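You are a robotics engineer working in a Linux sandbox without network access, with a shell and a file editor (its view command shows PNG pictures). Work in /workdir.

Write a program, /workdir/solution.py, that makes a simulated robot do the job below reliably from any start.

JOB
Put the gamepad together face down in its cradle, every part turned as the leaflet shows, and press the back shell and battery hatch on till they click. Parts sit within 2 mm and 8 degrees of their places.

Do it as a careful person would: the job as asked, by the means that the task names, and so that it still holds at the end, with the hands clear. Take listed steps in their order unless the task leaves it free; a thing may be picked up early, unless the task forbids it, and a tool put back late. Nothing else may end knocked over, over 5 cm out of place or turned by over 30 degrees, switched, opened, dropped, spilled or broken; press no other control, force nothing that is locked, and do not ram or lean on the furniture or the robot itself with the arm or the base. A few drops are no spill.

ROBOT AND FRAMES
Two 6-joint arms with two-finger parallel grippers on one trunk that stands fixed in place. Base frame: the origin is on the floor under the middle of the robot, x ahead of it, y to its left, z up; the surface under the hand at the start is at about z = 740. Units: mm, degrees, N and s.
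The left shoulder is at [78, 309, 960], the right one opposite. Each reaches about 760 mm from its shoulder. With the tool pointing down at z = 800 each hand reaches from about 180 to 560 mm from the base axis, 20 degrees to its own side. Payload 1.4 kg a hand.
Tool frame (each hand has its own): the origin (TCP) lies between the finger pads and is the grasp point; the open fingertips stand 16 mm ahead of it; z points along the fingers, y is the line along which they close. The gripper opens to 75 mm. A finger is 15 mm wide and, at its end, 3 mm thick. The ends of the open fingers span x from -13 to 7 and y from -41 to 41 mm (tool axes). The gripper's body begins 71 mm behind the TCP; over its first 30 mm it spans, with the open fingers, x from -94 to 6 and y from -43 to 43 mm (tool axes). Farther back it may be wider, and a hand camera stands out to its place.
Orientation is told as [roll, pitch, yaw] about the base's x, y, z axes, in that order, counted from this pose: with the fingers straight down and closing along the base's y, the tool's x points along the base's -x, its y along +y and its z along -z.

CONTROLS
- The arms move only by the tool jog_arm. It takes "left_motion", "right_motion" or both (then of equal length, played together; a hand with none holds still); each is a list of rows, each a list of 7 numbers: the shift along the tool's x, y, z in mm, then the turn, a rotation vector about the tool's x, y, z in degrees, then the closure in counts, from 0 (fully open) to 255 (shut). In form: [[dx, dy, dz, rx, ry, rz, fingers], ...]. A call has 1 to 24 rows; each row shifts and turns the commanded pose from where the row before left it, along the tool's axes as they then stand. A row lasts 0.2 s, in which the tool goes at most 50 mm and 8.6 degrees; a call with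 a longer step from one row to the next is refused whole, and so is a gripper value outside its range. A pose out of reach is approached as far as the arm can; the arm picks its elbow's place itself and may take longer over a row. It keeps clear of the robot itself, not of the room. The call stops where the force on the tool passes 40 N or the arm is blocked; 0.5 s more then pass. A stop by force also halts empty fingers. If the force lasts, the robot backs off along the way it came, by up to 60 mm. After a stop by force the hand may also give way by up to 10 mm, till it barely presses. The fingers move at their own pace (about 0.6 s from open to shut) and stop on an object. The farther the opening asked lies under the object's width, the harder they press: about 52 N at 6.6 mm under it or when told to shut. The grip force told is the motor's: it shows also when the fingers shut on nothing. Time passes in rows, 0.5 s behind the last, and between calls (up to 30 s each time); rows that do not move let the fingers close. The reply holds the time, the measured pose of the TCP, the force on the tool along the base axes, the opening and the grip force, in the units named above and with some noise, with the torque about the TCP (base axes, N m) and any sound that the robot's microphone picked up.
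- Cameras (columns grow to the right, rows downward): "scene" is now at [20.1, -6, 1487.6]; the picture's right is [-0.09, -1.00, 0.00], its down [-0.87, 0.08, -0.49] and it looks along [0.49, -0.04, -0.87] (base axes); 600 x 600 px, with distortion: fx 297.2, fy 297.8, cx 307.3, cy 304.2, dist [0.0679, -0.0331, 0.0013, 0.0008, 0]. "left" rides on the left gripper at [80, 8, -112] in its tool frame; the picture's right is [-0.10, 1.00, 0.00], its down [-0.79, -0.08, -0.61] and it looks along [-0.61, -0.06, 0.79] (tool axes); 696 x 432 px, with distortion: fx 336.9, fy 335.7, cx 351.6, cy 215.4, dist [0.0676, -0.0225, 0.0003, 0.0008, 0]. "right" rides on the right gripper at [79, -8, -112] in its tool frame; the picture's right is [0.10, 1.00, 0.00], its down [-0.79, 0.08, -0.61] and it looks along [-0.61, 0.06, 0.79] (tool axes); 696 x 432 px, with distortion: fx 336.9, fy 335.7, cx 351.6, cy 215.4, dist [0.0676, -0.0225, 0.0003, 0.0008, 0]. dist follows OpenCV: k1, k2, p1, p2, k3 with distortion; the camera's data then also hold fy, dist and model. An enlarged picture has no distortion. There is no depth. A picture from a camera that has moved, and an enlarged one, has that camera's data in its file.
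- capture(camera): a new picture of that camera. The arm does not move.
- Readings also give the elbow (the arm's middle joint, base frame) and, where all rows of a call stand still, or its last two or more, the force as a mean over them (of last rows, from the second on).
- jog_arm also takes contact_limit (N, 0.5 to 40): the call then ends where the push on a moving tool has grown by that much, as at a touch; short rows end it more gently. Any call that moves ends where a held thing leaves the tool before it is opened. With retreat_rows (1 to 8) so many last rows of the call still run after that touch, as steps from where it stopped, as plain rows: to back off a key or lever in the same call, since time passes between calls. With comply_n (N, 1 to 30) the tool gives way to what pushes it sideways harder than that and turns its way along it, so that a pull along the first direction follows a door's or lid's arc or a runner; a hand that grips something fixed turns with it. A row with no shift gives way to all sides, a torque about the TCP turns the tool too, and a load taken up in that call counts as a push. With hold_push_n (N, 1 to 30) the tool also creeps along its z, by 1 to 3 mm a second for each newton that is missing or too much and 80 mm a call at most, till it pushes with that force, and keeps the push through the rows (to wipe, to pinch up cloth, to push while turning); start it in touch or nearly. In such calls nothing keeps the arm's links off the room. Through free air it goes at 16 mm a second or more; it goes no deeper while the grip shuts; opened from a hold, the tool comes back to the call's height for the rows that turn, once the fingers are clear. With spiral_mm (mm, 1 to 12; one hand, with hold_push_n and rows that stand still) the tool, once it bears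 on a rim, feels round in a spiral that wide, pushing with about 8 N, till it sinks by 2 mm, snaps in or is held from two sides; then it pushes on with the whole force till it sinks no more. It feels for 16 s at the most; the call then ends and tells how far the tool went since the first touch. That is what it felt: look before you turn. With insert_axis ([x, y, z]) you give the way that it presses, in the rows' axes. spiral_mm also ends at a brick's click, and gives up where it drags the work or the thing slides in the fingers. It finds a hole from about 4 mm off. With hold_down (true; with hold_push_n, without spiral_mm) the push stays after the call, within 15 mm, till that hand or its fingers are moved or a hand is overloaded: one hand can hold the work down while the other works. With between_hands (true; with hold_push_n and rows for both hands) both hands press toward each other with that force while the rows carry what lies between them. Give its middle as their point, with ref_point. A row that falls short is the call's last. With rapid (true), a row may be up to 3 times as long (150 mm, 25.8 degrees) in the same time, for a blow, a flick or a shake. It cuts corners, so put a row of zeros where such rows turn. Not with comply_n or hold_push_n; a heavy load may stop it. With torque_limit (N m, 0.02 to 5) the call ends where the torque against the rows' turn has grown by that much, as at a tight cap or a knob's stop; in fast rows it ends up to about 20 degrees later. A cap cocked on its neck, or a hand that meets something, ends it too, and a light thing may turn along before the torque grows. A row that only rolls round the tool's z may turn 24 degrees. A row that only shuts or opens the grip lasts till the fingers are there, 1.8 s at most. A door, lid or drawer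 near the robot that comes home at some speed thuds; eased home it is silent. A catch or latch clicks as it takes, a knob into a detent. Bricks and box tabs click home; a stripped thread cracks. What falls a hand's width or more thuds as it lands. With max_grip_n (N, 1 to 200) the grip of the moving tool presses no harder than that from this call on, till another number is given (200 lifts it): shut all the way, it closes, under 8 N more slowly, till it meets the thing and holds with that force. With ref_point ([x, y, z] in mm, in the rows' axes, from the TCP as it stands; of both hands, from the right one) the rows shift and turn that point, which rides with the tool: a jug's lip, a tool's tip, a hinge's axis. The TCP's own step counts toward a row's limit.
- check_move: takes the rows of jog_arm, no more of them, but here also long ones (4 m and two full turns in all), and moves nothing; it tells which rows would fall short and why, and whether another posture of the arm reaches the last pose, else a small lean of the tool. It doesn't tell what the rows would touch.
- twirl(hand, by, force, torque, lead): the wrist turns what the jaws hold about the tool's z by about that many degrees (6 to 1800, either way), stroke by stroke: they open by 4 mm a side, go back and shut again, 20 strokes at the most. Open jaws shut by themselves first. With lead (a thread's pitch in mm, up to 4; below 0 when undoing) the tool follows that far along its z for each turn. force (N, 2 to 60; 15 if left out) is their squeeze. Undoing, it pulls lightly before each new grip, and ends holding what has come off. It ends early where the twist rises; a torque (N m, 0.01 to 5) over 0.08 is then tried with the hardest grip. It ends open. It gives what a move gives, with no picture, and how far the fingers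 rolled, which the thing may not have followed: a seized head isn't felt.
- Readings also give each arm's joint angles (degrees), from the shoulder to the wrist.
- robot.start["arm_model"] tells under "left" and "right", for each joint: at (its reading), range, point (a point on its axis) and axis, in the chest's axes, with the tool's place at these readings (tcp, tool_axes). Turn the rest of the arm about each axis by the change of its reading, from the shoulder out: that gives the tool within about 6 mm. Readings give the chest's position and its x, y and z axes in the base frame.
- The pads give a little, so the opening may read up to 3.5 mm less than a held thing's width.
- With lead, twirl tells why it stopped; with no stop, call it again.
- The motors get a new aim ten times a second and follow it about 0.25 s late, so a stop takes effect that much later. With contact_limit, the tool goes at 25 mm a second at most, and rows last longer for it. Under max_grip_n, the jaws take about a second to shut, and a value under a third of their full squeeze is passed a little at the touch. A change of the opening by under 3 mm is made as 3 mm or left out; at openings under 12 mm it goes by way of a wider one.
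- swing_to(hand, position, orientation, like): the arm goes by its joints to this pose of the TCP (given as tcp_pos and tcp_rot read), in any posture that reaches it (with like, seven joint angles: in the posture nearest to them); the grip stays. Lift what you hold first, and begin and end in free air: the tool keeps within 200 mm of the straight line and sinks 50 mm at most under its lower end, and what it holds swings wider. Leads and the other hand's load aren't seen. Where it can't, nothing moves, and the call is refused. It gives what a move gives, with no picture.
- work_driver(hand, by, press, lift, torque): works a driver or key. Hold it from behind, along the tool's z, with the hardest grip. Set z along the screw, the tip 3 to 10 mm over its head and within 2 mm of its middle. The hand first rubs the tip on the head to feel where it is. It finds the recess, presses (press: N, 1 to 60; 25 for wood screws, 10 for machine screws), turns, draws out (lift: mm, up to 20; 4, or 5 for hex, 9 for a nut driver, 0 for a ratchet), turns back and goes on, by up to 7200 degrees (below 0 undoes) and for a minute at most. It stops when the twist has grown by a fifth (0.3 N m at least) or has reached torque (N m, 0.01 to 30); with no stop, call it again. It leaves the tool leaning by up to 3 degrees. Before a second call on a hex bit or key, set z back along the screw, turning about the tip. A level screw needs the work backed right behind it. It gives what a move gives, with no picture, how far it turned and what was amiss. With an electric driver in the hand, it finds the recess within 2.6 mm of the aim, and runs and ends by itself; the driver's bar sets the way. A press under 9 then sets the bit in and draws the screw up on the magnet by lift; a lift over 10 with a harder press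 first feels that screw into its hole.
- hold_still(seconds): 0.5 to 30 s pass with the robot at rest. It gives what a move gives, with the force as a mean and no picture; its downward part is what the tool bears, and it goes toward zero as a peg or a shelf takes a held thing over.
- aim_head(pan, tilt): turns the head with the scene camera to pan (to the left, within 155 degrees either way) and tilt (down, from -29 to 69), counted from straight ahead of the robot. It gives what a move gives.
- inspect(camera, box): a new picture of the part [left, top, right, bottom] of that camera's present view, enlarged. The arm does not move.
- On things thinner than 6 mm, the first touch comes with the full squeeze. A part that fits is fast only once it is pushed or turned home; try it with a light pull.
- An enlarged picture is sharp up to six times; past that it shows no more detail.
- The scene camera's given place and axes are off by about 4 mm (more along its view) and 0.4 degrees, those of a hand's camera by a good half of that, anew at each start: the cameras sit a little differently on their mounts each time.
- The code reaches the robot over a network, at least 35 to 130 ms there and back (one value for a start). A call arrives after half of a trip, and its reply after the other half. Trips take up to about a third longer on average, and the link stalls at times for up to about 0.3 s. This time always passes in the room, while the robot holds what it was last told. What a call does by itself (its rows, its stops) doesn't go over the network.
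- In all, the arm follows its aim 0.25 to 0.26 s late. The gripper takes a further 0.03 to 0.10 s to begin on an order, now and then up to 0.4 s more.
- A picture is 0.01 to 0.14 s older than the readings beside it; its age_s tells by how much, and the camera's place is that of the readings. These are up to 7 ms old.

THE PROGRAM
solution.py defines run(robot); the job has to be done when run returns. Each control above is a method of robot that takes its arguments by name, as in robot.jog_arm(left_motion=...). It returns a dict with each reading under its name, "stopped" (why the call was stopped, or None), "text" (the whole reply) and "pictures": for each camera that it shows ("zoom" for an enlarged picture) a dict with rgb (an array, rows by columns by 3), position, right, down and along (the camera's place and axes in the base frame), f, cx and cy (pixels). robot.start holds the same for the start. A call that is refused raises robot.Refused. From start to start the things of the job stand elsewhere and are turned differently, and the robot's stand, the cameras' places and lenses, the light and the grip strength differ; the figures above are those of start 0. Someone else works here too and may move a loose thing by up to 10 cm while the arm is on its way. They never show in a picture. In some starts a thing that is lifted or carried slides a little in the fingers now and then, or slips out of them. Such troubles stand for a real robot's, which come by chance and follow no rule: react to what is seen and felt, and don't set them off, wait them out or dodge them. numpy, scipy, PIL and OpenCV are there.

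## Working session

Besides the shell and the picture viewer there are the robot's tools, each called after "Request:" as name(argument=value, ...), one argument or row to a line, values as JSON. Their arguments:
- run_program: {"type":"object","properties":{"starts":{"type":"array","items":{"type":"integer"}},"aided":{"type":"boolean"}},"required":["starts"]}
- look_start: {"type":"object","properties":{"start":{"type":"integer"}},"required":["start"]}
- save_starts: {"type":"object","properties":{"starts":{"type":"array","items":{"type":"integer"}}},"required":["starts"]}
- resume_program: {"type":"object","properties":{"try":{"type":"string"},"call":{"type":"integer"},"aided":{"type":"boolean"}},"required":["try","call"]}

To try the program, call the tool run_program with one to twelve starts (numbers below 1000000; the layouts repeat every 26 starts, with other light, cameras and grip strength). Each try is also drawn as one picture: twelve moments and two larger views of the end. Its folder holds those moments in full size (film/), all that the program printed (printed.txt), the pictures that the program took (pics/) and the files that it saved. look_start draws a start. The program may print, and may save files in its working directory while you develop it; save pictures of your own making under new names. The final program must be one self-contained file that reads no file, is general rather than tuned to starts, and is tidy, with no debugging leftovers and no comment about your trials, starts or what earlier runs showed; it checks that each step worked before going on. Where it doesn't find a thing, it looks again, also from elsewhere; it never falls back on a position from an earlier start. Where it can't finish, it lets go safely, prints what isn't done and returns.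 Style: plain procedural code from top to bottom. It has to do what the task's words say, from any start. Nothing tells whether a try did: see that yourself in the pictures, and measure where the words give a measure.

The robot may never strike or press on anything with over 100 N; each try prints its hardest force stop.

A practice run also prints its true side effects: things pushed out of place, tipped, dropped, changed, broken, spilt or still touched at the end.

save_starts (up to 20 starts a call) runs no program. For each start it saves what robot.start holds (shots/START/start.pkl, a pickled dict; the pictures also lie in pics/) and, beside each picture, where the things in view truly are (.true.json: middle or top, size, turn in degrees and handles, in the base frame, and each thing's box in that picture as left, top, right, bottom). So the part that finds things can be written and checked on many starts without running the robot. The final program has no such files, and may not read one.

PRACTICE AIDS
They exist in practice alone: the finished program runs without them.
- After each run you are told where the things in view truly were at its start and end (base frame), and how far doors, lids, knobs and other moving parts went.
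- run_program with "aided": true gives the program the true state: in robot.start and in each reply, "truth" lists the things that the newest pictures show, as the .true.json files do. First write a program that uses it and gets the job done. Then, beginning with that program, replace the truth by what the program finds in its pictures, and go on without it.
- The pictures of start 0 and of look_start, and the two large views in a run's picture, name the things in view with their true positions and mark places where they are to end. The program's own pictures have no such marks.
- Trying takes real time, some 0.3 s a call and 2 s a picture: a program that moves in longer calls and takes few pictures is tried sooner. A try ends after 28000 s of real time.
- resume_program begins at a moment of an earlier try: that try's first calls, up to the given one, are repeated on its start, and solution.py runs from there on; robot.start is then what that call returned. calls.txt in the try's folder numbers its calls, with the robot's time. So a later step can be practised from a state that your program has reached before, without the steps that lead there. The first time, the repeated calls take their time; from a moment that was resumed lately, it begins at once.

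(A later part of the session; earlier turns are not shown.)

View /workdir/pics/m.png

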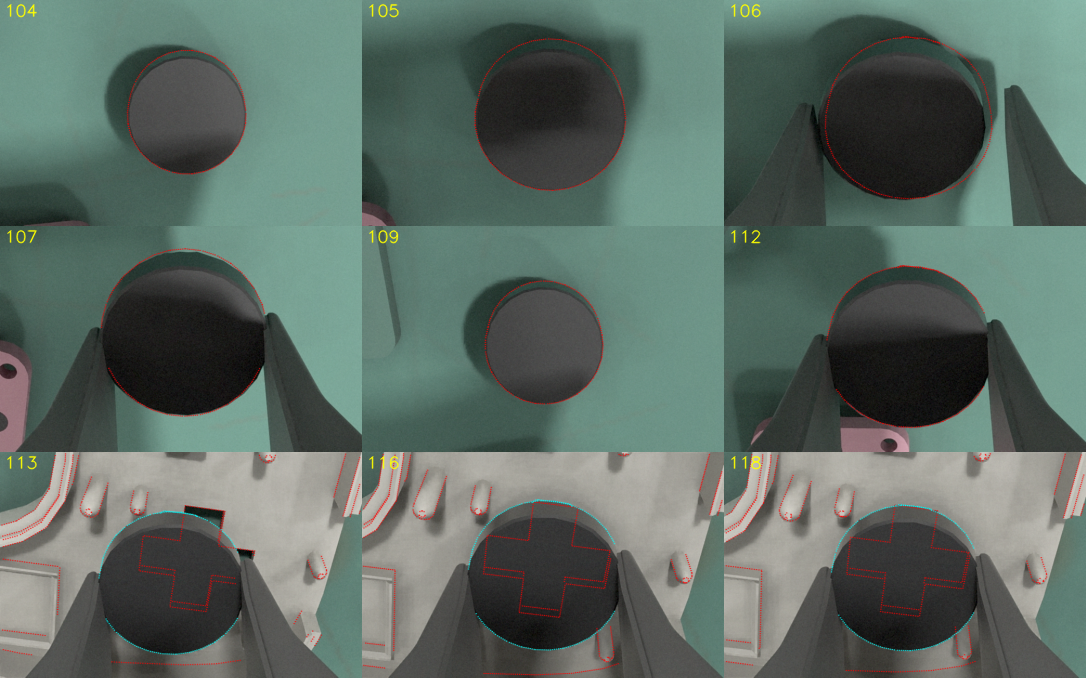

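```bash
cd /workdir; wc -l src/*; cat dev/build.sh; ls dev; cat src/a_geometry.py src/b_arm.py
```

```text
   71 src/a_geometry.py
  236 src/b_arm.py
  119 src/c_shapes.py
   40 src/d1_hand.py
   41 src/d2_shell.py
  160 src/e_parts.py
  171 src/f_vision.py
  137 src/g_station.py
   97 src/h_map.py
  181 src/i_find.py
  119 src/j_plan.py
   65 src/k_move.py
  246 src/l_handle.py
 1683 total
#!/bin/bash
# usage: build.sh [extra.py]  -> solution.py with development hook ; lib.py for offline use
cd /workdir
(echo "import os; os.environ['OMP_NUM_THREADS']=os.environ['OPENBLAS_NUM_THREADS']='1'"; cat src/*.py $1 dev/hook.py) > solution.py
(cat src/*.py; echo "def note(*a,**k): pass") > dev/lib.py
python3 -c "import ast;ast.parse(open('solution.py').read())"
an1.py
an10.py
an11.py
an12.py
an13.py
an14.py
an15.py
an16.py
an17.py
an18.py
an19.py
an2.py
an20.py
an21.py
an22.py
an23.py
an3.py
an4.py
an5.py
an6.py
an8.py
an9.py
ba1.py
ba2.py
ba3.py
base0.py
bf.py
build.sh
bund.py
bundle.py
hook.py
k1.py
kin0.py
lib.py
mont.py
off.py
parts.py
plot.py
poses7.pkl
r1.py
r2.py
r3.py
r4.py
r5.py
r6.py
r7.py
r8.py
shellpar.pkl
t.py
t12.py
t13.py
t14.py
t15.py
t16.py
t17.py
t18.py
t19.py
t20.py
t21.py
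t22.py
t23.py
t24.py
t8.py
t9.py
tp.py
ts.py
util.py
views6.pkl
vis.py
"""Assemble the gamepad in its cradle, in the leaflet's order.

Parts are found by fitting shape models to the edges in camera pictures. Each arm is first
calibrated on the front shell. Every part is then picked up, measured in the fingers against the
shell, lowered into its place and checked there. Units are mm and degrees; poses are 4x4 matrices.
"""
import functools
import itertools

import cv2
import numpy as np
from scipy.optimize import least_squares
from scipy.spatial import ConvexHull, cKDTree
from scipy.spatial.transform import Rotation


# ---------------------------------------------------------------- geometry

def spin(axis, angle):
    """Rotation (or an array of them) about axis 0, 1 or 2."""
    c, s = np.cos(np.radians(angle)), np.sin(np.radians(angle))
    i, j = (axis + 1) % 3, (axis + 2) % 3
    R = np.zeros(np.shape(angle) + (3, 3))
    R[..., axis, axis], R[..., i, i], R[..., j, j], R[..., i, j], R[..., j, i] = 1, c, c, -s, s
    return R


def frame(R, p=(0, 0, 0)):
    T = np.zeros(np.shape(R)[:-2] + (4, 4))
    T[..., :3, :3], T[..., :3, 3], T[..., 3, 3] = R, p, 1
    return T


def at(x=0, y=0, z=0, yaw=0):
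    return frame(spin(2, yaw), (x, y, z))


def inv(T):
    return np.linalg.inv(T)


def carry(T, points):
    return np.asarray(points, float) @ T[:3, :3].T + T[:3, 3]


def norm(v):
    return np.linalg.norm(v, axis=-1)


def rotation(vector):
    return Rotation.from_rotvec(vector, degrees=True).as_matrix()


def rotvec(R):
    return Rotation.from_matrix(R).as_rotvec(degrees=True)


def shifted(T, change):
    """T moved by change[:3] and turned about its own origin by change[3:], both in world axes."""
    return frame(rotation(change[3:]) @ T[:3, :3], T[:3, 3] + change[:3])


def offset(T, origin):
    """The change that `shifted` needs to make T from origin."""
    return np.r_[T[:3, 3] - origin[:3, 3], rotvec(T[:3, :3] @ origin[:3, :3].T)]


def raised(T, height):
    return at(z=height) @ T


# ---------------------------------------------------------------- arms

SIDE = {'left': 1, 'right': -1}
DOWN = np.diag([-1., 1, -1])
LOWEST = np.array([-148, -88, 16, -88, 2, -118.])
HIGHEST = np.array([148, 118, 175, 88, 178, 118.])
UPPER_ARM, FOREARM, WRIST_DROP, WRIST_TO_TCP = 264, (245, 0, 60), (0, 0, -74), (-44, 0, -166.3)
ARMS = {}


class Failure(Exception):
    """A step that did not work."""


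def chain(hand, q):
    """Tool pose at joint angles q, with a point on each joint's axis and that axis."""
    base = spin(2, q[0])
    first = np.array([60, 300. * SIDE[hand], 960])
    shoulder = first + base @ [20, 0, 0]
    elbow = shoulder + base @ spin(1, q[1]) @ [0, 0, UPPER_ARM]
    fourth = elbow + base @ spin(1, q[1] + q[2] - 90) @ FOREARM
    link = base @ spin(1, q[1] + q[2] + q[3] - 180)
    wrist = fourth + link @ WRIST_DROP
    R = link @ spin(0, 90 - q[4]) @ spin(2, -q[5])
    points = np.array([first, shoulder, elbow, fourth, wrist, wrist])
    axes = np.array([[0, 0, 1], base[:, 1], base[:, 1], base[:, 1], -link[:, 0], -R[:, 2]])
    return frame(R @ DOWN, wrist + R @ WRIST_TO_TCP), points, axes


def forward(hand, q):
    return chain(hand, q)[0]


def inverse(hand, T):
    """Joint angles for a tool pose (or an array of them); NaN where the arm is too short."""
    R = T[..., :3, :3] @ DOWN
    wrist = T[..., :3, 3] - R @ WRIST_TO_TCP - [60, 300 * SIDE[hand], 960]
    pan = np.degrees(np.arctan2(wrist[..., 1], wrist[..., 0]))
    R = spin(2, -pan) @ R
    lean = np.degrees(np.arctan2(R[..., 0, 2], R[..., 2, 2]))
    R = spin(1, -lean) @ R
    roll = np.degrees(np.arctan2(-R[..., 1, 2], R[..., 2, 2]))
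    twist = np.degrees(np.arctan2(R[..., 0, 1], R[..., 0, 0]))
    drop = spin(1, lean) @ WRIST_DROP
    out, up = norm(wrist[..., :2]) - 20 - drop[..., 0], wrist[..., 2] - drop[..., 2]
    fore = norm(FOREARM)
    cosine = (out ** 2 + up ** 2 - UPPER_ARM ** 2 - fore ** 2) / (2 * UPPER_ARM * fore)
    bend = np.arccos(np.where(abs(cosine) < 1, cosine, np.nan))
    shoulder = np.degrees(np.arctan2(out, up) - np.arctan2(fore * np.sin(bend), UPPER_ARM + fore * np.cos(bend)))
    elbow = np.degrees(bend + np.arctan2(FOREARM[2], FOREARM[0]))
    return np.stack([pan, shoulder, elbow, lean + 180 - shoulder - elbow, 90 - roll, twist], -1)


def leeway(q):
    """Degrees left to the nearest joint limit; negative out of reach."""
    return np.nan_to_num(np.minimum(q - LOWEST, HIGHEST - q).min(-1), nan=-99)


def jacobian(hand, q, point):
    """Shift of a point that rides on the tool, and turn of the tool, per degree of each joint."""
    _, points, axes = chain(hand, q)
    return np.vstack([np.radians(np.cross(axes, point - points)).T, axes.T])


def load(hand, q):
    """Rough torque of the arm's own weight on each joint, N m."""
    T, points, axes = chain(hand, q)
    centres = np.vstack([points[0], (points[1:4] + points[2:5]) / 2, points[4], carry(T, [-40, 0, -100])])
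    masses = np.triu(np.tile([0, 1.47, 0.98, 0.47, 0.4, 0.7], (6, 1)))
    moment = masses @ centres - masses.sum(1)[:, None] * points
    return (axes * np.cross(moment, [0, 0, -9.81e-3])).sum(1)


def tool(point, yaw, pitch):
    """Tool pose with the fingers down, turned by yaw and leaning forward by pitch."""
    return frame(spin(2, yaw) @ spin(1, -pitch) @ DOWN, point)


def read_pose(reply, hand):
    R = Rotation.from_euler('xyz', reply[hand + '_tcp_rot'], degrees=True).as_matrix()
    return frame(R @ DOWN, reply[hand + '_tcp_pos'])


def told_camera(picture):
    u, _, vt = np.linalg.svd(np.c_[picture['right'], picture['down'], picture['along']])
    return frame(u @ vt, picture['position'])


# The motors' readings differ from the true pose. The correction holds: each joint's offset, its
# backlash and its give under load, a shift of the arm's base, and the error of the camera's mount.
OFFSET, BACKLASH, GIVE, BASE, MOUNT = slice(0, 6), slice(6, 12), slice(12, 18), slice(18, 21), slice(21, 27)
USUAL_CORRECTION = np.r_[np.zeros(6), 0.15, 0.02, 0.02, 0.02, 0.05, 0.05, np.zeros(15)]
CORRECTION_SPREAD = np.r_[np.full(6, 2.5), np.full(6, 0.05), 0.01, 0.03, 0.03, 0.3, 0.3, 0.1,
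                          6, 6, 2, 2.5, 2.5, 2.5, 0.25, 0.25, 0.25]


def start_arms(robot):
    for hand in SIDE:
        T = read_pose(robot.start, hand)
        ARMS[hand] = dict(aim=T, q=inverse(hand, T), lash=np.zeros(6), trim=np.zeros((2, 6)), closure=0,
                          opening=robot.start[hand + '_grip_width'], correction=USUAL_CORRECTION.copy(),
                          mount=inv(T) @ told_camera(robot.start['pictures'][hand]), held=None)


def track(hand, T):
    """Take over a reading; 'lash' tells against which side of its backlash each joint lies."""
    arm, q = ARMS[hand], inverse(hand, T)
    if not np.isnan(q).any():
        arm['lash'] = np.clip(arm['lash'] + (q - arm['q']) / 0.15, -1, 1)
        arm['q'] = q


def corrected(hand, q, lash, correction):
    true = q + correction[OFFSET] - correction[BACKLASH] * lash + correction[GIVE] * load(hand, q)
    return at(*correction[BASE]) @ forward(hand, true)


def tool_pose(hand):
    arm = ARMS[hand]
    return corrected(hand, arm['q'], arm['lash'], arm['correction'])


def mount(hand):
    return shifted(ARMS[hand]['mount'], ARMS[hand]['correction'][MOUNT])


def joints_for(hand, T):
    """Motor angles that bring the tool truly to T (or to an array of poses), but for the load."""
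    correction = ARMS[hand]['correction']
    return inverse(hand, at(*-correction[BASE]) @ T) - correction[OFFSET]


def exact_joints(hand, T):
    arm, q = ARMS[hand], joints_for(hand, T)
    if leeway(q) < 0:
        raise Failure('a pose is out of reach')
    q = q - arm['correction'][GIVE] * load(hand, q)
    return q + arm['correction'][BACKLASH] * np.clip(arm['lash'] + (q - arm['q']) / 0.15, -1, 1)


def command(robot, hand, aims, **options):
    """Send joint commands as rows, rounded as the robot rounds them. Tells whether all of them ran."""
    arm = ARMS[hand]
    for first in range(0, len(aims), 24):
        rows = []
        for q in aims[first:first + 24]:
            step = inv(arm['aim']) @ forward(hand, np.clip(q, LOWEST, HIGHEST))
            shift, turn = step[:3, 3].round(1), rotvec(step[:3, :3]).round(2)
            arm['aim'] = arm['aim'] @ frame(rotation(turn), shift)
            rows.append([*shift.tolist(), *turn.tolist(), arm['closure']])
        reply = arm['reply'] = robot.jog_arm(**{hand + '_motion': rows}, **options)
        track(hand, read_pose(reply, hand))
        arm['opening'] = reply[hand + '_grip_width']
        if reply['stopped'] or 'out of reach' in reply['text']:
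            arm['aim'] = read_pose(reply, hand)
            return False
    return True


def in_rows(hand, aims):
    """Fill in commands so that no step is longer than a row may be."""
    rows, last = [], inverse(hand, ARMS[hand]['aim'])
    for q in aims:
        change = offset(forward(hand, q), forward(hand, last))
        count = int(max(norm(change[:3]) / 47, norm(change[3:]) / 8.1)) + 1
        rows += list(np.linspace(last, q, count + 1)[1:])
        last = q
    return rows


def friction(hand, q, way):
    """How far each joint's command must lead it when it moves that way (+1 or -1)."""
    width = np.array([0.3, 0.42, 0.68, 0.45, 0.7, 0.6]) + [0, 0.09, 0, 0.3, 0, 0] * abs(load(hand, q))
    return way * width + np.where(way > 0, *ARMS[hand]['trim'])


def follow(robot, hand, path, learn=True):
    """Take the motors through a list of joint angles, leading each by its friction."""
    arm = ARMS[hand]
    aims, way, turned = [], np.zeros(6), arm['q'].copy()
    aim = inverse(hand, arm['aim'])
    for q in path:
        moved = (abs(q - turned) > 0.08) | (way * (q - turned) > 0)
        way, turned = np.where(moved, np.sign(q - turned), way), np.where(moved, q, turned)
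        aim = np.where(moved, q + friction(hand, q, way), aim)
        aims.append(aim)
    before = arm['q']
    if not command(robot, hand, in_rows(hand, aims + [aim])):
        raise Failure('the arm was stopped')
    if learn:
        miss = np.clip(path[-1] - arm['q'], -0.5, 0.5) * (way * (arm['q'] - before) > 1)
        arm['trim'] += 0.2 * miss * [way > 0, way < 0]


def glide(robot, hand, goals, pace=15, learn=True):
    """Move the tool in straight lines through poses, `pace` mm a row."""
    path, T = [], tool_pose(hand)
    for goal in goals:
        change = offset(goal, T)
        count = int(max(norm(change[:3]) / pace, norm(change[3:]) / 5)) + 1
        path += [exact_joints(hand, shifted(T, change * k / count)) for k in range(1, count + 1)]
        T = goal
    follow(robot, hand, path, learn)


def inch(robot, hand, point, change, weights):
    """Make a small move of a point on the tool with as few joints as will do, since each joint that
    starts to slip adds scatter. Tells whether any move was worth making."""
    arm = ARMS[hand]
    J, wish = jacobian(hand, arm['q'], point) * weights[:, None], change * weights
    scatter = (J ** 2).sum(0) * np.array([0.15, 0.08, 0.12, 0.09, 0.09, 0.1]) ** 2
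    least, steps = wish @ wish, None
    for used in map(np.array, itertools.product((0, 1), repeat=6)):
        K = J * used
        dq = np.linalg.solve(K.T @ K + 0.01 * np.eye(6), K.T @ wish)
        cost = ((wish - K @ dq) ** 2).sum() + scatter @ used + 0.01 * dq @ dq
        if cost < least - 1e-6:
            least, steps = cost, dq
    if steps is None:
        return False
    way, aim = np.sign(steps), inverse(hand, arm['aim'])
    goal = arm['q'] + steps + arm['correction'][BACKLASH] * (way - arm['lash']) * abs(way)
    ahead = np.maximum(way * (goal + friction(hand, goal, way) - aim), 0.7 * abs(steps))
    count = int(norm(change[:3]) / 2) + 2
    rest = ahead * np.minimum(abs(steps) / np.maximum(ahead, 1e-6), 1)
    aims = [aim + way * (ahead - rest * (1 - k / count)) for k in range(1, count + 1)]
    if not command(robot, hand, in_rows(hand, aims + aims[-1:])):
        raise Failure('the arm was stopped')
    return True


def set_fingers(robot, hand, opening, rows=1, **options):
    ARMS[hand]['closure'] = int(np.clip(round(255 * (1 - opening / 75)), 0, 255))
    command(robot, hand, [inverse(hand, ARMS[hand]['aim'])] * rows, **options)
```

```bash
cd /workdir; cat src/c_shapes.py src/d1_hand.py src/d2_shell.py src/e_parts.py
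```

```text
# ---------------------------------------------------------------- shape models

def level(outline, z):
    return np.c_[outline, np.full(len(outline), float(z))]


def circle(x, y, radius, count=32):
    angles = np.arange(count) * 2 * np.pi / count
    return np.c_[x + radius * np.cos(angles), y + radius * np.sin(angles)]


def rectangle(x, y, length, width, radius=0):
    arc = np.linspace(0, np.pi / 2, 5 if radius else 1)
    corners = [np.c_[x + i * (length / 2 - radius) + radius * np.cos(arc + k * np.pi / 2),
                     y + j * (width / 2 - radius) + radius * np.sin(arc + k * np.pi / 2)]
               for k, (i, j) in enumerate(((1, 1), (-1, 1), (-1, -1), (1, -1)))]
    return np.vstack(corners)


def cross(x, y, reach, half):
    arm = np.array([(half, -half), (reach, -half), (reach, half)])
    return np.vstack([arm @ spin(2, 90 * k)[:2, :2].T for k in range(4)]) + [x, y]


def inset(outline, distance):
    along = np.roll(outline, -1, 0) - outline
    normal = along[:, ::-1] * [-1, 1] / norm(along)[:, None]
    mitre = normal + np.roll(normal, 1, 0)
    return outline + distance * mitre / (mitre * normal).sum(1)[:, None]


def solid(points, colour=None, drawn=True):
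    """A convex piece. An edge is: its ends, its two faces' normals, whether it is a crease (0.5 for
    a bevel, which looks like one from afar), and how deep it lies in a hole."""
    points = np.asarray(points, float)
    hull, edges = ConvexHull(points), []
    for i, (corners, neighbours) in enumerate(zip(hull.simplices, hull.neighbors)):
        for k, j in enumerate(neighbours):
            a, b = hull.equations[i, :3], hull.equations[j, :3]
            if drawn and i < j and a @ b < 0.99999:
                ends = points[[corners[k - 1], corners[k - 2]]]
                near = hull.equations[(hull.equations[:, :3] @ ends.T + hull.equations[:, 3:]).min(1) > -0.65, :3]
                across = near[abs(near @ (ends[1] - ends[0])) < 0.05 * norm(ends[1] - ends[0])]
                edges.append(np.r_[ends.ravel(), a, b, max(a @ b < 0.6, 0.5 * ((across @ across.T).min() < 0.3)), 0])
    unique = np.unique(hull.equations.round(3), axis=0, return_index=True)[1]
    return dict(points=points[hull.vertices], planes=hull.equations[unique], edges=np.reshape(edges, (-1, 14)),
                faces=points[hull.simplices], normals=hull.equations[:, :3], colour=colour)


def prism(outline, bottom, top, colour=None, drawn=True):
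    return solid(np.vstack([level(outline, bottom), level(outline, top)]), colour, drawn)


def lathe(x, y, profile, count=32):
    return np.vstack([level(circle(x, y, radius, count), z) for radius, z in profile])


def block(centre, size, radius=0):
    """The corners of a box, with its edges rounded by radius."""
    steps = np.radians([0, 30, 60, 90] if radius > 1 else [0, 45, 90] if radius else [0])
    arc = [(np.cos(a) * np.cos(b), np.sin(a) * np.cos(b), np.sin(b)) for a in steps for b in steps]
    signs = np.array(list(itertools.product((1, -1), repeat=3)))
    return ((np.array(size) / 2 - radius + radius * np.array(arc)) * signs[:, None]).reshape(-1, 3) + centre


def loft(rings):
    """The edges of a body that is given by its outlines from the bottom to the top."""
    rings = np.array(rings)
    ahead = np.roll(rings, -1, 1)
    normals = np.cross(ahead[:-1] - rings[:-1], rings[1:] - rings[:-1])
    up = np.tile([0., 0, 1], (1, rings.shape[1], 1))
    normals = np.vstack([-up, normals / norm(normals)[..., None], up])
    level_edges = np.dstack([rings, ahead, normals[:-1], normals[1:]])
    rising_edges = np.dstack([rings[:-1], rings[1:], normals[1:-1], np.roll(normals[1:-1], 1, 1)])
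    edges = np.vstack([level_edges, rising_edges]).reshape(-1, 12)
    return np.c_[edges, (edges[:, 6:9] * edges[:, 9:]).sum(1) < 0.6, np.zeros(len(edges))]


def line(points, normal=(0, 0, 1), closed=True, sunk=0):
    """Edges drawn on a face."""
    edges = np.c_[points, np.roll(points, -1, 0), np.tile(np.r_[normal, normal, 1, sunk], (len(points), 1))]
    return edges if closed else edges[:-1]


def ring(x, y, radius, z, up=1):
    return line(level(circle(x, y, radius, 16), z), (0, 0, up))


def surface(piece, spacing):
    """Points spread over a convex piece, with their normals."""
    points, normals = [], []
    for (a, b, c), normal in zip(piece['faces'], piece['normals']):
        count = int(1.5 * max(norm(a - b), norm(b - c), norm(c - a)) / spacing) + 1
        i, j = np.triu_indices(count + 1)
        points.append(a + np.outer(i, b - a) / count + np.outer(j - i, c - a) / count)
        normals.append(np.tile(normal, (len(i), 1)))
    points, normals = np.vstack([piece['points']] + points), np.vstack([0 * piece['points']] + normals)
    kept = np.unique(np.c_[points / spacing, 0.7 * normals[:, 2]].round(), axis=0, return_index=True)[1]
    return points[kept], normals[kept]


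def shape(solids, lines=(), holes=()):
    points = np.vstack([s['points'] for s in solids])
    return dict(solids=solids, points=points, edges=np.vstack([s['edges'] for s in solids] + list(lines)),
                holes=[np.float32(hole) for hole in holes], planes=np.vstack([s['planes'] for s in solids]),
                first=np.cumsum([0] + [len(s['planes']) for s in solids[:-1]]), radius=norm(points).max())


def hidden(model, points, eye, shrink=0.12):
    """Which points the model hides from the eye."""
    planes = np.float32(model['planes'])
    a = np.float32(points) @ planes[:, :3].T + planes[:, 3] + np.float32(shrink)
    b = planes[:, :3] @ np.float32(eye) + planes[:, 3] + np.float32(shrink)
    crossing = a / (a - b + np.float32(1e-9))
    enters = np.maximum.reduceat(np.where(a > 0, np.where(b > 0, 2, crossing), 0), model['first'], axis=1)
    leaves = np.minimum.reduceat(np.where((a <= 0) & (b > 0), crossing, 1), model['first'], axis=1)
    return (enters < leaves).any(1)


def finger(side):
    """A finger's pieces in the tool's frame, with its inner face at y = 0."""
    tip = [(7, 0, 15.55), (7, 2.17, 16), (7, 2.98, 14.94), (-4.1, 0, 15.55), (-4.1, 2.17, 16), (-5.1, 2.98, 14.94)]
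    knee = [(7, 0, -11.9), (7, 7.71, -11.9), (-28.35, 0, -11.9), (-28.35, 4, -11.9)]
    root = [(7, 0, -45.3), (7, 21.5, -45.3), (-70, 0, -45.3), (-70, 6, -45.3)]
    heel = [(7, 0, -66), (7, 30, -66), (-94, 0, -66), (-94, 8, -66)]
    return [np.array(piece) * [1, side, 1] for piece in (tip + knee, knee + root, root + heel)]


@functools.lru_cache(maxsize=500)
def gripper(opening):
    fingers = [solid(piece + [0, side * opening / 2, 0]) for side in (1, -1) for piece in finger(side)]
    model = shape(fingers + [prism(rectangle(-44, 0, 102, 90), -130, -64)])
    heights = model['edges'][:, [2, 5]]
    upright = (np.ptp(heights, axis=1) > 0.1) & (heights.min(1) > -46)
    model['edges'] = model['edges'][upright | (heights.min(1) > 14)]
    model['edges'][:, 12] = 0
    return model


def hand_points():
    """Points on the hand for clearance checks: close together on the fingertips, farther apart on the
    rest. The fourth column tells which way a point goes as the fingers open."""
    tips, rest = [], []
    for side in (1, -1):
        pieces = [solid(piece) for piece in finger(side)]
        fine, coarse = surface(pieces[0], 2.2)[0], np.vstack([surface(piece, 11)[0] for piece in pieces])
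        tips.append(np.insert(fine[fine[:, 2] > -6], 3, side, axis=1))
        rest.append(np.insert(coarse[coarse[:, 2] < -10], 3, side, axis=1))
    camera = carry(frame(spin(1, -37.6), (87, 0, -121)), block((0, 0, 0), (24, 40, 24)))
    for piece, spacing in ((block((-44, 0, -80), (102, 90, 30)), 25), (block((-44, 0, -150), (60, 60, 110)), 40),
                           (block((40, 0, -120), (80, 24, 10)), 16), (camera, 14)):
        rest.append(np.insert(surface(solid(piece), spacing)[0], 3, 0, axis=1))
    return np.float32(np.vstack(tips)), np.float32(np.vstack(rest))


TIP_POINTS, BODY_POINTS = hand_points()
PINCH = np.array([2, 0, 12.5])


# The front shell's frame: x toward the shoulder buttons, y to the left, z up from its inner face.
HALF_OUTLINE = np.array([
    (32.1, 26), (32, 45), (31.9, 56), (29.8, 64), (27.4, 67.9), (23.4, 72.6), (18.4, 75.5), (10.7, 78.1), (2, 79.8),
    (-12, 81.3), (-24, 82.4), (-33, 82.9), (-42, 82.7), (-54, 81.5), (-60.6, 79.5), (-67.1, 75.3), (-69.8, 71.3),
    (-71.4, 64.5), (-71.1, 60), (-68.3, 53.4), (-64.5, 49.5), (-57, 45.5), (-50, 42.2), (-41, 38.2), (-37, 35),
    (-34.1, 29.9), (-33.1, 22.5)])
OUTLINE = np.vstack([HALF_OUTLINE, HALF_OUTLINE[::-1] * [1, -1]])
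BUTTON_HOLES = [(13, 46), (0, 59), (0, 33), (-13, 46)]
PINS = [(15, 61, 1.6, 12), (-15, 31, 1.6, 12), (10, 16, 1.6, 12), (27.5, 41, 1.6, 10), (-24.5, 30, 2, 18.4)]


def front_shell(walls=True):
    holes = [circle(x, y, 5.45) for x, y in BUTTON_HOLES + [(9, 0)]]
    holes += [rectangle(-6, 11, 5.5, 12.55), rectangle(-6, -11, 5.5, 12.55), cross(0, -46, 13.26, 4.58)]
    lines = [line(level(hole, 0)) for hole in holes] + [line(level(hole, -3), sunk=3) for hole in holes]
    lines += [line(level(circle(x, y, radius), 0)) for x, y in BUTTON_HOLES for radius in (6.77, 7.54)]
    solids, lip, inner = [], inset(OUTLINE, 2.43), inset(OUTLINE, 3.95)
    for i in range(len(OUTLINE)):
        k = [i, (i + 1) % len(OUTLINE)]
        if OUTLINE[k, 0].min() > 31 and OUTLINE[k, 1].prod() > 0:
            continue
        solids += [prism(np.vstack([OUTLINE[k], inner[k]]), -3, 9, drawn=False),
                   prism(np.vstack([lip[k], inner[k]]), 8, 11.45, drawn=False)]
        if walls:
            rims = ((OUTLINE, 9), (lip, 9), (lip, 11.45), (inner, 11.45), (inner, 0))
            lines += [line(level(rim[k], z), closed=False) for rim, z in rims]
    for side in (1, -1):
        for x, y, radius, height in PINS:
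            profile = [(radius, -0.5), (radius, height - 2), (0.6, height)]
            solids.append(solid(lathe(x, side * y, profile, 12), drawn=walls))
        a, b = rectangle(-43, side * 63, 18.7, 18.7), rectangle(-43, side * 63, 21.4, 21.4)
        solids += [prism(np.vstack([a[[i, i - 1]], b[[i, i - 1]]]), -0.5, 3.5, drawn=False) for i in range(4)]
        lines += [line(level(rim, 0)) for rim in (a, b)]
    model = shape(solids, lines, holes)
    model['edges'] = model['edges'][model['edges'][:, [2, 5]].max(1) != -0.5]
    return model


SHELL, SHELL_HOLES = front_shell(), front_shell(walls=False)


# ---------------------------------------------------------------- the parts

# Each part's frame has the front shell's axes when the part is in its place.
COLOURS = dict(mat=(70, 110, 95), yellow=(200, 173, 38), green=(52, 110, 55), red=(156, 50, 45), purple=(90, 62, 123),
               white=(195, 197, 180), grey=(118, 123, 121), black=(52, 55, 53), pink=(180, 134, 144),
               blue=(130, 168, 190), slate=(52, 55, 57), board=(30, 73, 48), navy=(36, 46, 70), gold=(110, 88, 30),
               ochre=(160, 133, 32), label=(86, 88, 84))
BAY, BACK_TOP = -2.5, 14.8


def button(colour):
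    return shape([solid(lathe(0, 0, [(3.47, -7.05), (5.2, -5), (5.2, 1)]), colour),
                  solid(lathe(0, 0, [(6.6, 0), (6.6, 6.45), (6.05, 7)]), colour)])


def menu_button():
    return shape([solid(block((0, 0, -1.55), (4.9, 11.9, 9.1), 1.28), 'grey'),
                  solid(block((0, 0, 3.4), (8.95, 14.97, 6.8), 0.7), 'grey')])


def direction_pad():
    arms = [solid(block((0, 0, -2), size, 1.29), 'black') for size in ((25.8, 8.65, 10), (8.65, 25.8, 10))]
    return shape(arms + [solid(lathe(0, 0, [(15.47, 0), (15.47, 6.4), (14.85, 7)]), 'black')])


def shoulder_button():
    return shape([prism(rectangle(-2, 0, 8.04, 26, 0.87), -6.48, 6.48, 'black'),
                  solid(block((3.9, 0, 0), (3.8, 25.7, 12.7), 1.6), 'black')],
                 [ring(-3, 0, 2.04, 6.48), ring(-3, 0, 2.04, -6.48, -1)])


def contact_pad(outline, colour, holes, dots, radius):
    return shape([prism(outline, -2.5, 2.5, colour)], [ring(x, y, radius, 2.5) for x, y in dots] +
                 [ring(x, y, 2.11, 2.5 * up, up) for x, y in holes for up in (1, -1)])


def motor():
    weight, disc = block((-13, 0, 2), (6.07, 12.4, 6.07), 3.03), lathe(0, 0, [(5.55, 8), (5.55, 9.66)], 16)
    return shape([solid(block((0, 0, 0), (18.04, 18.04, 15.95), 2.93), 'black'), solid(weight, 'gold'),
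                  solid(disc @ spin(1, 90).T), prism(rectangle(0, 0, 12.04, 12.04), 7, 8, 'label')])


def circuit_board():
    board = prism(rectangle(0, 0, 50, 128, 3.3), -1.6, 0, 'board')
    board['edges'] = board['edges'][board['edges'][:, [2, 5]].min(1) == 0]
    tops = ((-21.95, 0, 6, 23.8, 3.7, 'white'), (20.85, 0, 7, 17.7, 3.2, None), (0, 0, 13.9, 13.9, 1.55, 'black'),
            (3, -35, 13.95, 18, 1.9, None))
    return shape([board] + [prism(rectangle(*top[:4]), -0.5, *top[4:]) for top in tops],
                 [ring(-20.5, y, 2.38, 0) for y in (30, -30)])


def back_shell():
    rings = [level(inset(OUTLINE, step), z) for step, z in ((0.3, 0), (0.3, 10.8), (1.7, 12.5), (5, BACK_TOP))]
    x, y = OUTLINE.T
    solids = [solid(np.vstack([r[some] for r in rings]), 'slate', drawn=False)
              for some in (x > -33.5, (y > 37) & (x < 5), (y < -37) & (x < 5))]
    outer, inner = rectangle(BAY, 0, 35.2, 52.6), rectangle(BAY, 0, 32.2, 50.4)
    solids += [prism(np.vstack([outer[[i, i - 1]], inner[[i, i - 1]]]), 14, 20.5, drawn=False) for i in range(4)]
    solids += [prism(rectangle(BAY, 0, 2.6, 51), 14, 21)]
    lines = [loft(rings), loft([level(outer, BACK_TOP), level(outer, 20.5)])]
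    for side in (1, -1):
        lines += [line(level(cross(BAY + side * 8.74, -side * 18.1, 3.64, 1), 15)),
                  line(level(rectangle(BAY + side * 8.74, side * 18.1, 2, 7.28), 15))]
    return shape(solids, lines)


def cell():
    profiles = (([(6.3, -24.46), (7.08, -23.7), (7.08, 9.44)], 'navy'), ([(2.7, 23), (2.7, 25.25)], None),
                ([(7.08, 9.44), (7.08, 23.7), (6.3, 24.46)], 'ochre'))
    return shape([solid(lathe(0, 0, profile) @ spin(0, -90).T, colour) for profile, colour in profiles])


def hatch():
    return shape([prism(rectangle(0, 0, 39.7, 58, 0.6), -8.3, 8.3, 'slate')],
                 [line(level(rectangle(0, y, 20, 1.3), 8.3)) for y in (-6, -2, 2, 6)])


def turns(axis, count):
    return spin(axis, np.arange(count) * 360 / count)


def grip(centre, axes, width, slack=2.5, cost=0):
    """Ways to pinch a part: where, along which axis, how wide it is there, how much higher the pinch
    may lie, and how unwelcome it is."""
    return [np.r_[centre, axis, width, slack, cost] for axis in axes]


def kind(model, colour, grips, symmetries, rests, entry, drop, lever, force=12):
    """entry: height over its place at which the part meets its guides; drop: from how high it may be
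    let go; lever: distance of the guides from its middle; rests: the axes on which it can stand."""
    grips = np.array(grips)
    closing = grips[:, 3:6]
    across = np.cross(closing, [0.36, 0.48, 0.8])
    across = np.where(abs(closing[:, 2:]) < 0.5, np.cross(closing, [0, 0, 1]), across)
    across /= norm(across)[:, None]
    R = np.stack([across, closing, np.cross(across, closing)], -1)[:, None] @ turns(1, 72)
    standing = dict(zip(('+z', '-z', '+y', '-y', '+x', '-x'), [*spin(0, [0, 180, 90, -90]), *spin(1, [-90, 90])]))
    lies = {}
    for lie in np.vstack([turns(2, 24) @ standing[up] for up in rests.split()]):
        lies.setdefault(min(tuple(same.round(2).ravel()) for same in lie @ symmetries), lie)
    spacing = max(2, model['radius'] / 9)
    skin = [(*surface(piece, spacing), piece['colour']) for piece in model['solids']]
    grasps = frame(R, grips[:, None, :3] - R @ PINCH).reshape(-1, 4, 4)
    weights = np.array([10, 10, 10, 1])
    tree = cKDTree((grasps * weights).reshape(-1, 16))
    twins = np.array([tree.query((S @ grasps * weights).reshape(-1, 16))[1] for S in frame(symmetries)])
    width, slack, cost = np.repeat(grips[:, 6:], 72, axis=0).T
    return dict(model=model, colour=colour, grasps=grasps, twins=twins, width=width, slack=slack, cost=cost,
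                symmetries=frame(symmetries), lies=np.array(list(lies.values())), entry=entry, drop=drop, lever=lever,
                force=force, skin=np.vstack([s[0] for s in skin]), normals=np.vstack([s[1] for s in skin]),
                tints=np.vstack([np.tile(COLOURS.get(s[2], (0, 0, 0)), (len(s[0]), 1)) for s in skin]))


def catalogue():
    x, y, z = ([axis, -axis] for axis in np.eye(3))
    round_, one, all_ways = turns(2, 24)[:, 0], turns(2, 1), '+z -z +y -y +x -x'
    corners, dots = list(itertools.product((15, -15), repeat=2)), [(13, 0), (-13, 0), (0, 13), (0, -13)]
    large = contact_pad(rectangle(0, 0, 40, 40, 7), 'pink', corners, dots, 3.2)
    small = contact_pad(rectangle(0, 0, 29, 42, 4), 'blue', [(8.5, 16), (8.5, -16)],
                        [(7.5, 0), (-7.5, 11), (-7.5, -11)], 2.8)
    board_grips = sum((grip((0, k, 0.3), x, 50, 1, abs(k) / 20) for k in (0, 20, -20)), [])
    kinds = {
        'back shell': kind(back_shell(), 'slate', grip((BAY, 0, 19), x, 35.2, 2) + grip((BAY, 0, 19), y, 52.6, 2),
                           one, '+z', 3, 0, 70, 30),
        'circuit board': kind(circuit_board(), 'board', board_grips + grip((-22, 0, 3), y, 23.8, 2, 1.5),
                              one, '+z', 6.5, 2, 35, 20),
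        'hatch': kind(hatch(), 'slate', grip((0, 0, 3), x, 39.7, 3) + grip((0, 0, 3), y, 58, 3),
                      turns(2, 2), '+z', 7, 0, 30, 20),
        'large pad': kind(large, 'pink', grip((0, 0, 0), x + y, 40, 2), turns(2, 4), '+z -z', 5, 1.5, 21, 8),
        'small pad': kind(small, 'blue', grip((0, 0, 0), x, 29, 2) + grip((0, 0, 0), y, 42, 2),
                          one, '+z -z', 5, 1.5, 18, 8),
        'cell': kind(cell(), 'navy', grip((0, 0, 0), turns(1, 24)[:, 0], 14.2, 1.5) + grip((0, 0.4, 0), y, 49.7, 3, 0.5),
                     turns(1, 24), '+z +y', 7, 4, 20),
        'direction pad': kind(direction_pad(), 'black', grip((0, 0, 3.5), round_, 31), turns(2, 4), '+z -z', 7.1, 3, 13),
        'shoulder button': kind(shoulder_button(), 'black', grip((0, 0, 0), x, 11.8, 5) + grip((-1, 0, 0), y, 26, 5),
                                turns(0, 2), all_ways, 10, 4, 10),
        'motor': kind(motor(), 'black', grip((0, 0, 1), y, 18, 4) + grip((0, 0, 0), z, 16, 4) +
                      grip((-3.2, 0, 2), x, 25.7, 2, 3), one, '+z -z +y -y -x', 3.5, 1.5, 9),
        'menu button': kind(menu_button(), 'grey', grip((0, 0, 3.4), x, 9) + grip((0, 0, 3.4), y, 15),
                            turns(2, 2), all_ways, 6.1, 2.5, 6)}
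    for colour in ('yellow', 'green', 'red', 'purple', 'white'):
        kinds[colour + ' button'] = kind(button(colour), colour, grip((0, 0, 3.5), round_, 13.2), turns(2, 24),
                                         '+z -z +y', 7, 3, 0)
    return kinds


KINDS = catalogue()

# The leaflet's steps: each part and its place. The cells and the hatch go on the back shell.
STEPS = [('yellow button', at(13, 46)), ('green button', at(0, 59)), ('red button', at(0, 33)),
         ('purple button', at(-13, 46)), ('menu button', at(-6, 11)), ('menu button', at(-6, -11)),
         ('white button', at(9, 0)), ('direction pad', at(0, -46)),
         ('shoulder button', at(30.5, 41, 6.5)), ('shoulder button', at(30.5, -41, 6.5)),
         ('large pad', at(0, 46, 9.5)), ('large pad', at(0, -46, 9.5)), ('small pad', at(1.5, 0, 9.5)),
         ('motor', at(-43, 63, 8)), ('motor', at(-43, -63, 8)), ('circuit board', at(-4, 0, 13.6)),
         ('back shell', at(0, 0, 9)),
         ('cell', at(BAY + 8.6, 0.4, BACK_TOP + 7.1, 180)), ('cell', at(BAY - 8.6, -0.4, BACK_TOP + 7.1)),
         ('hatch', at(BAY, 0, BACK_TOP + 8.3))]
```

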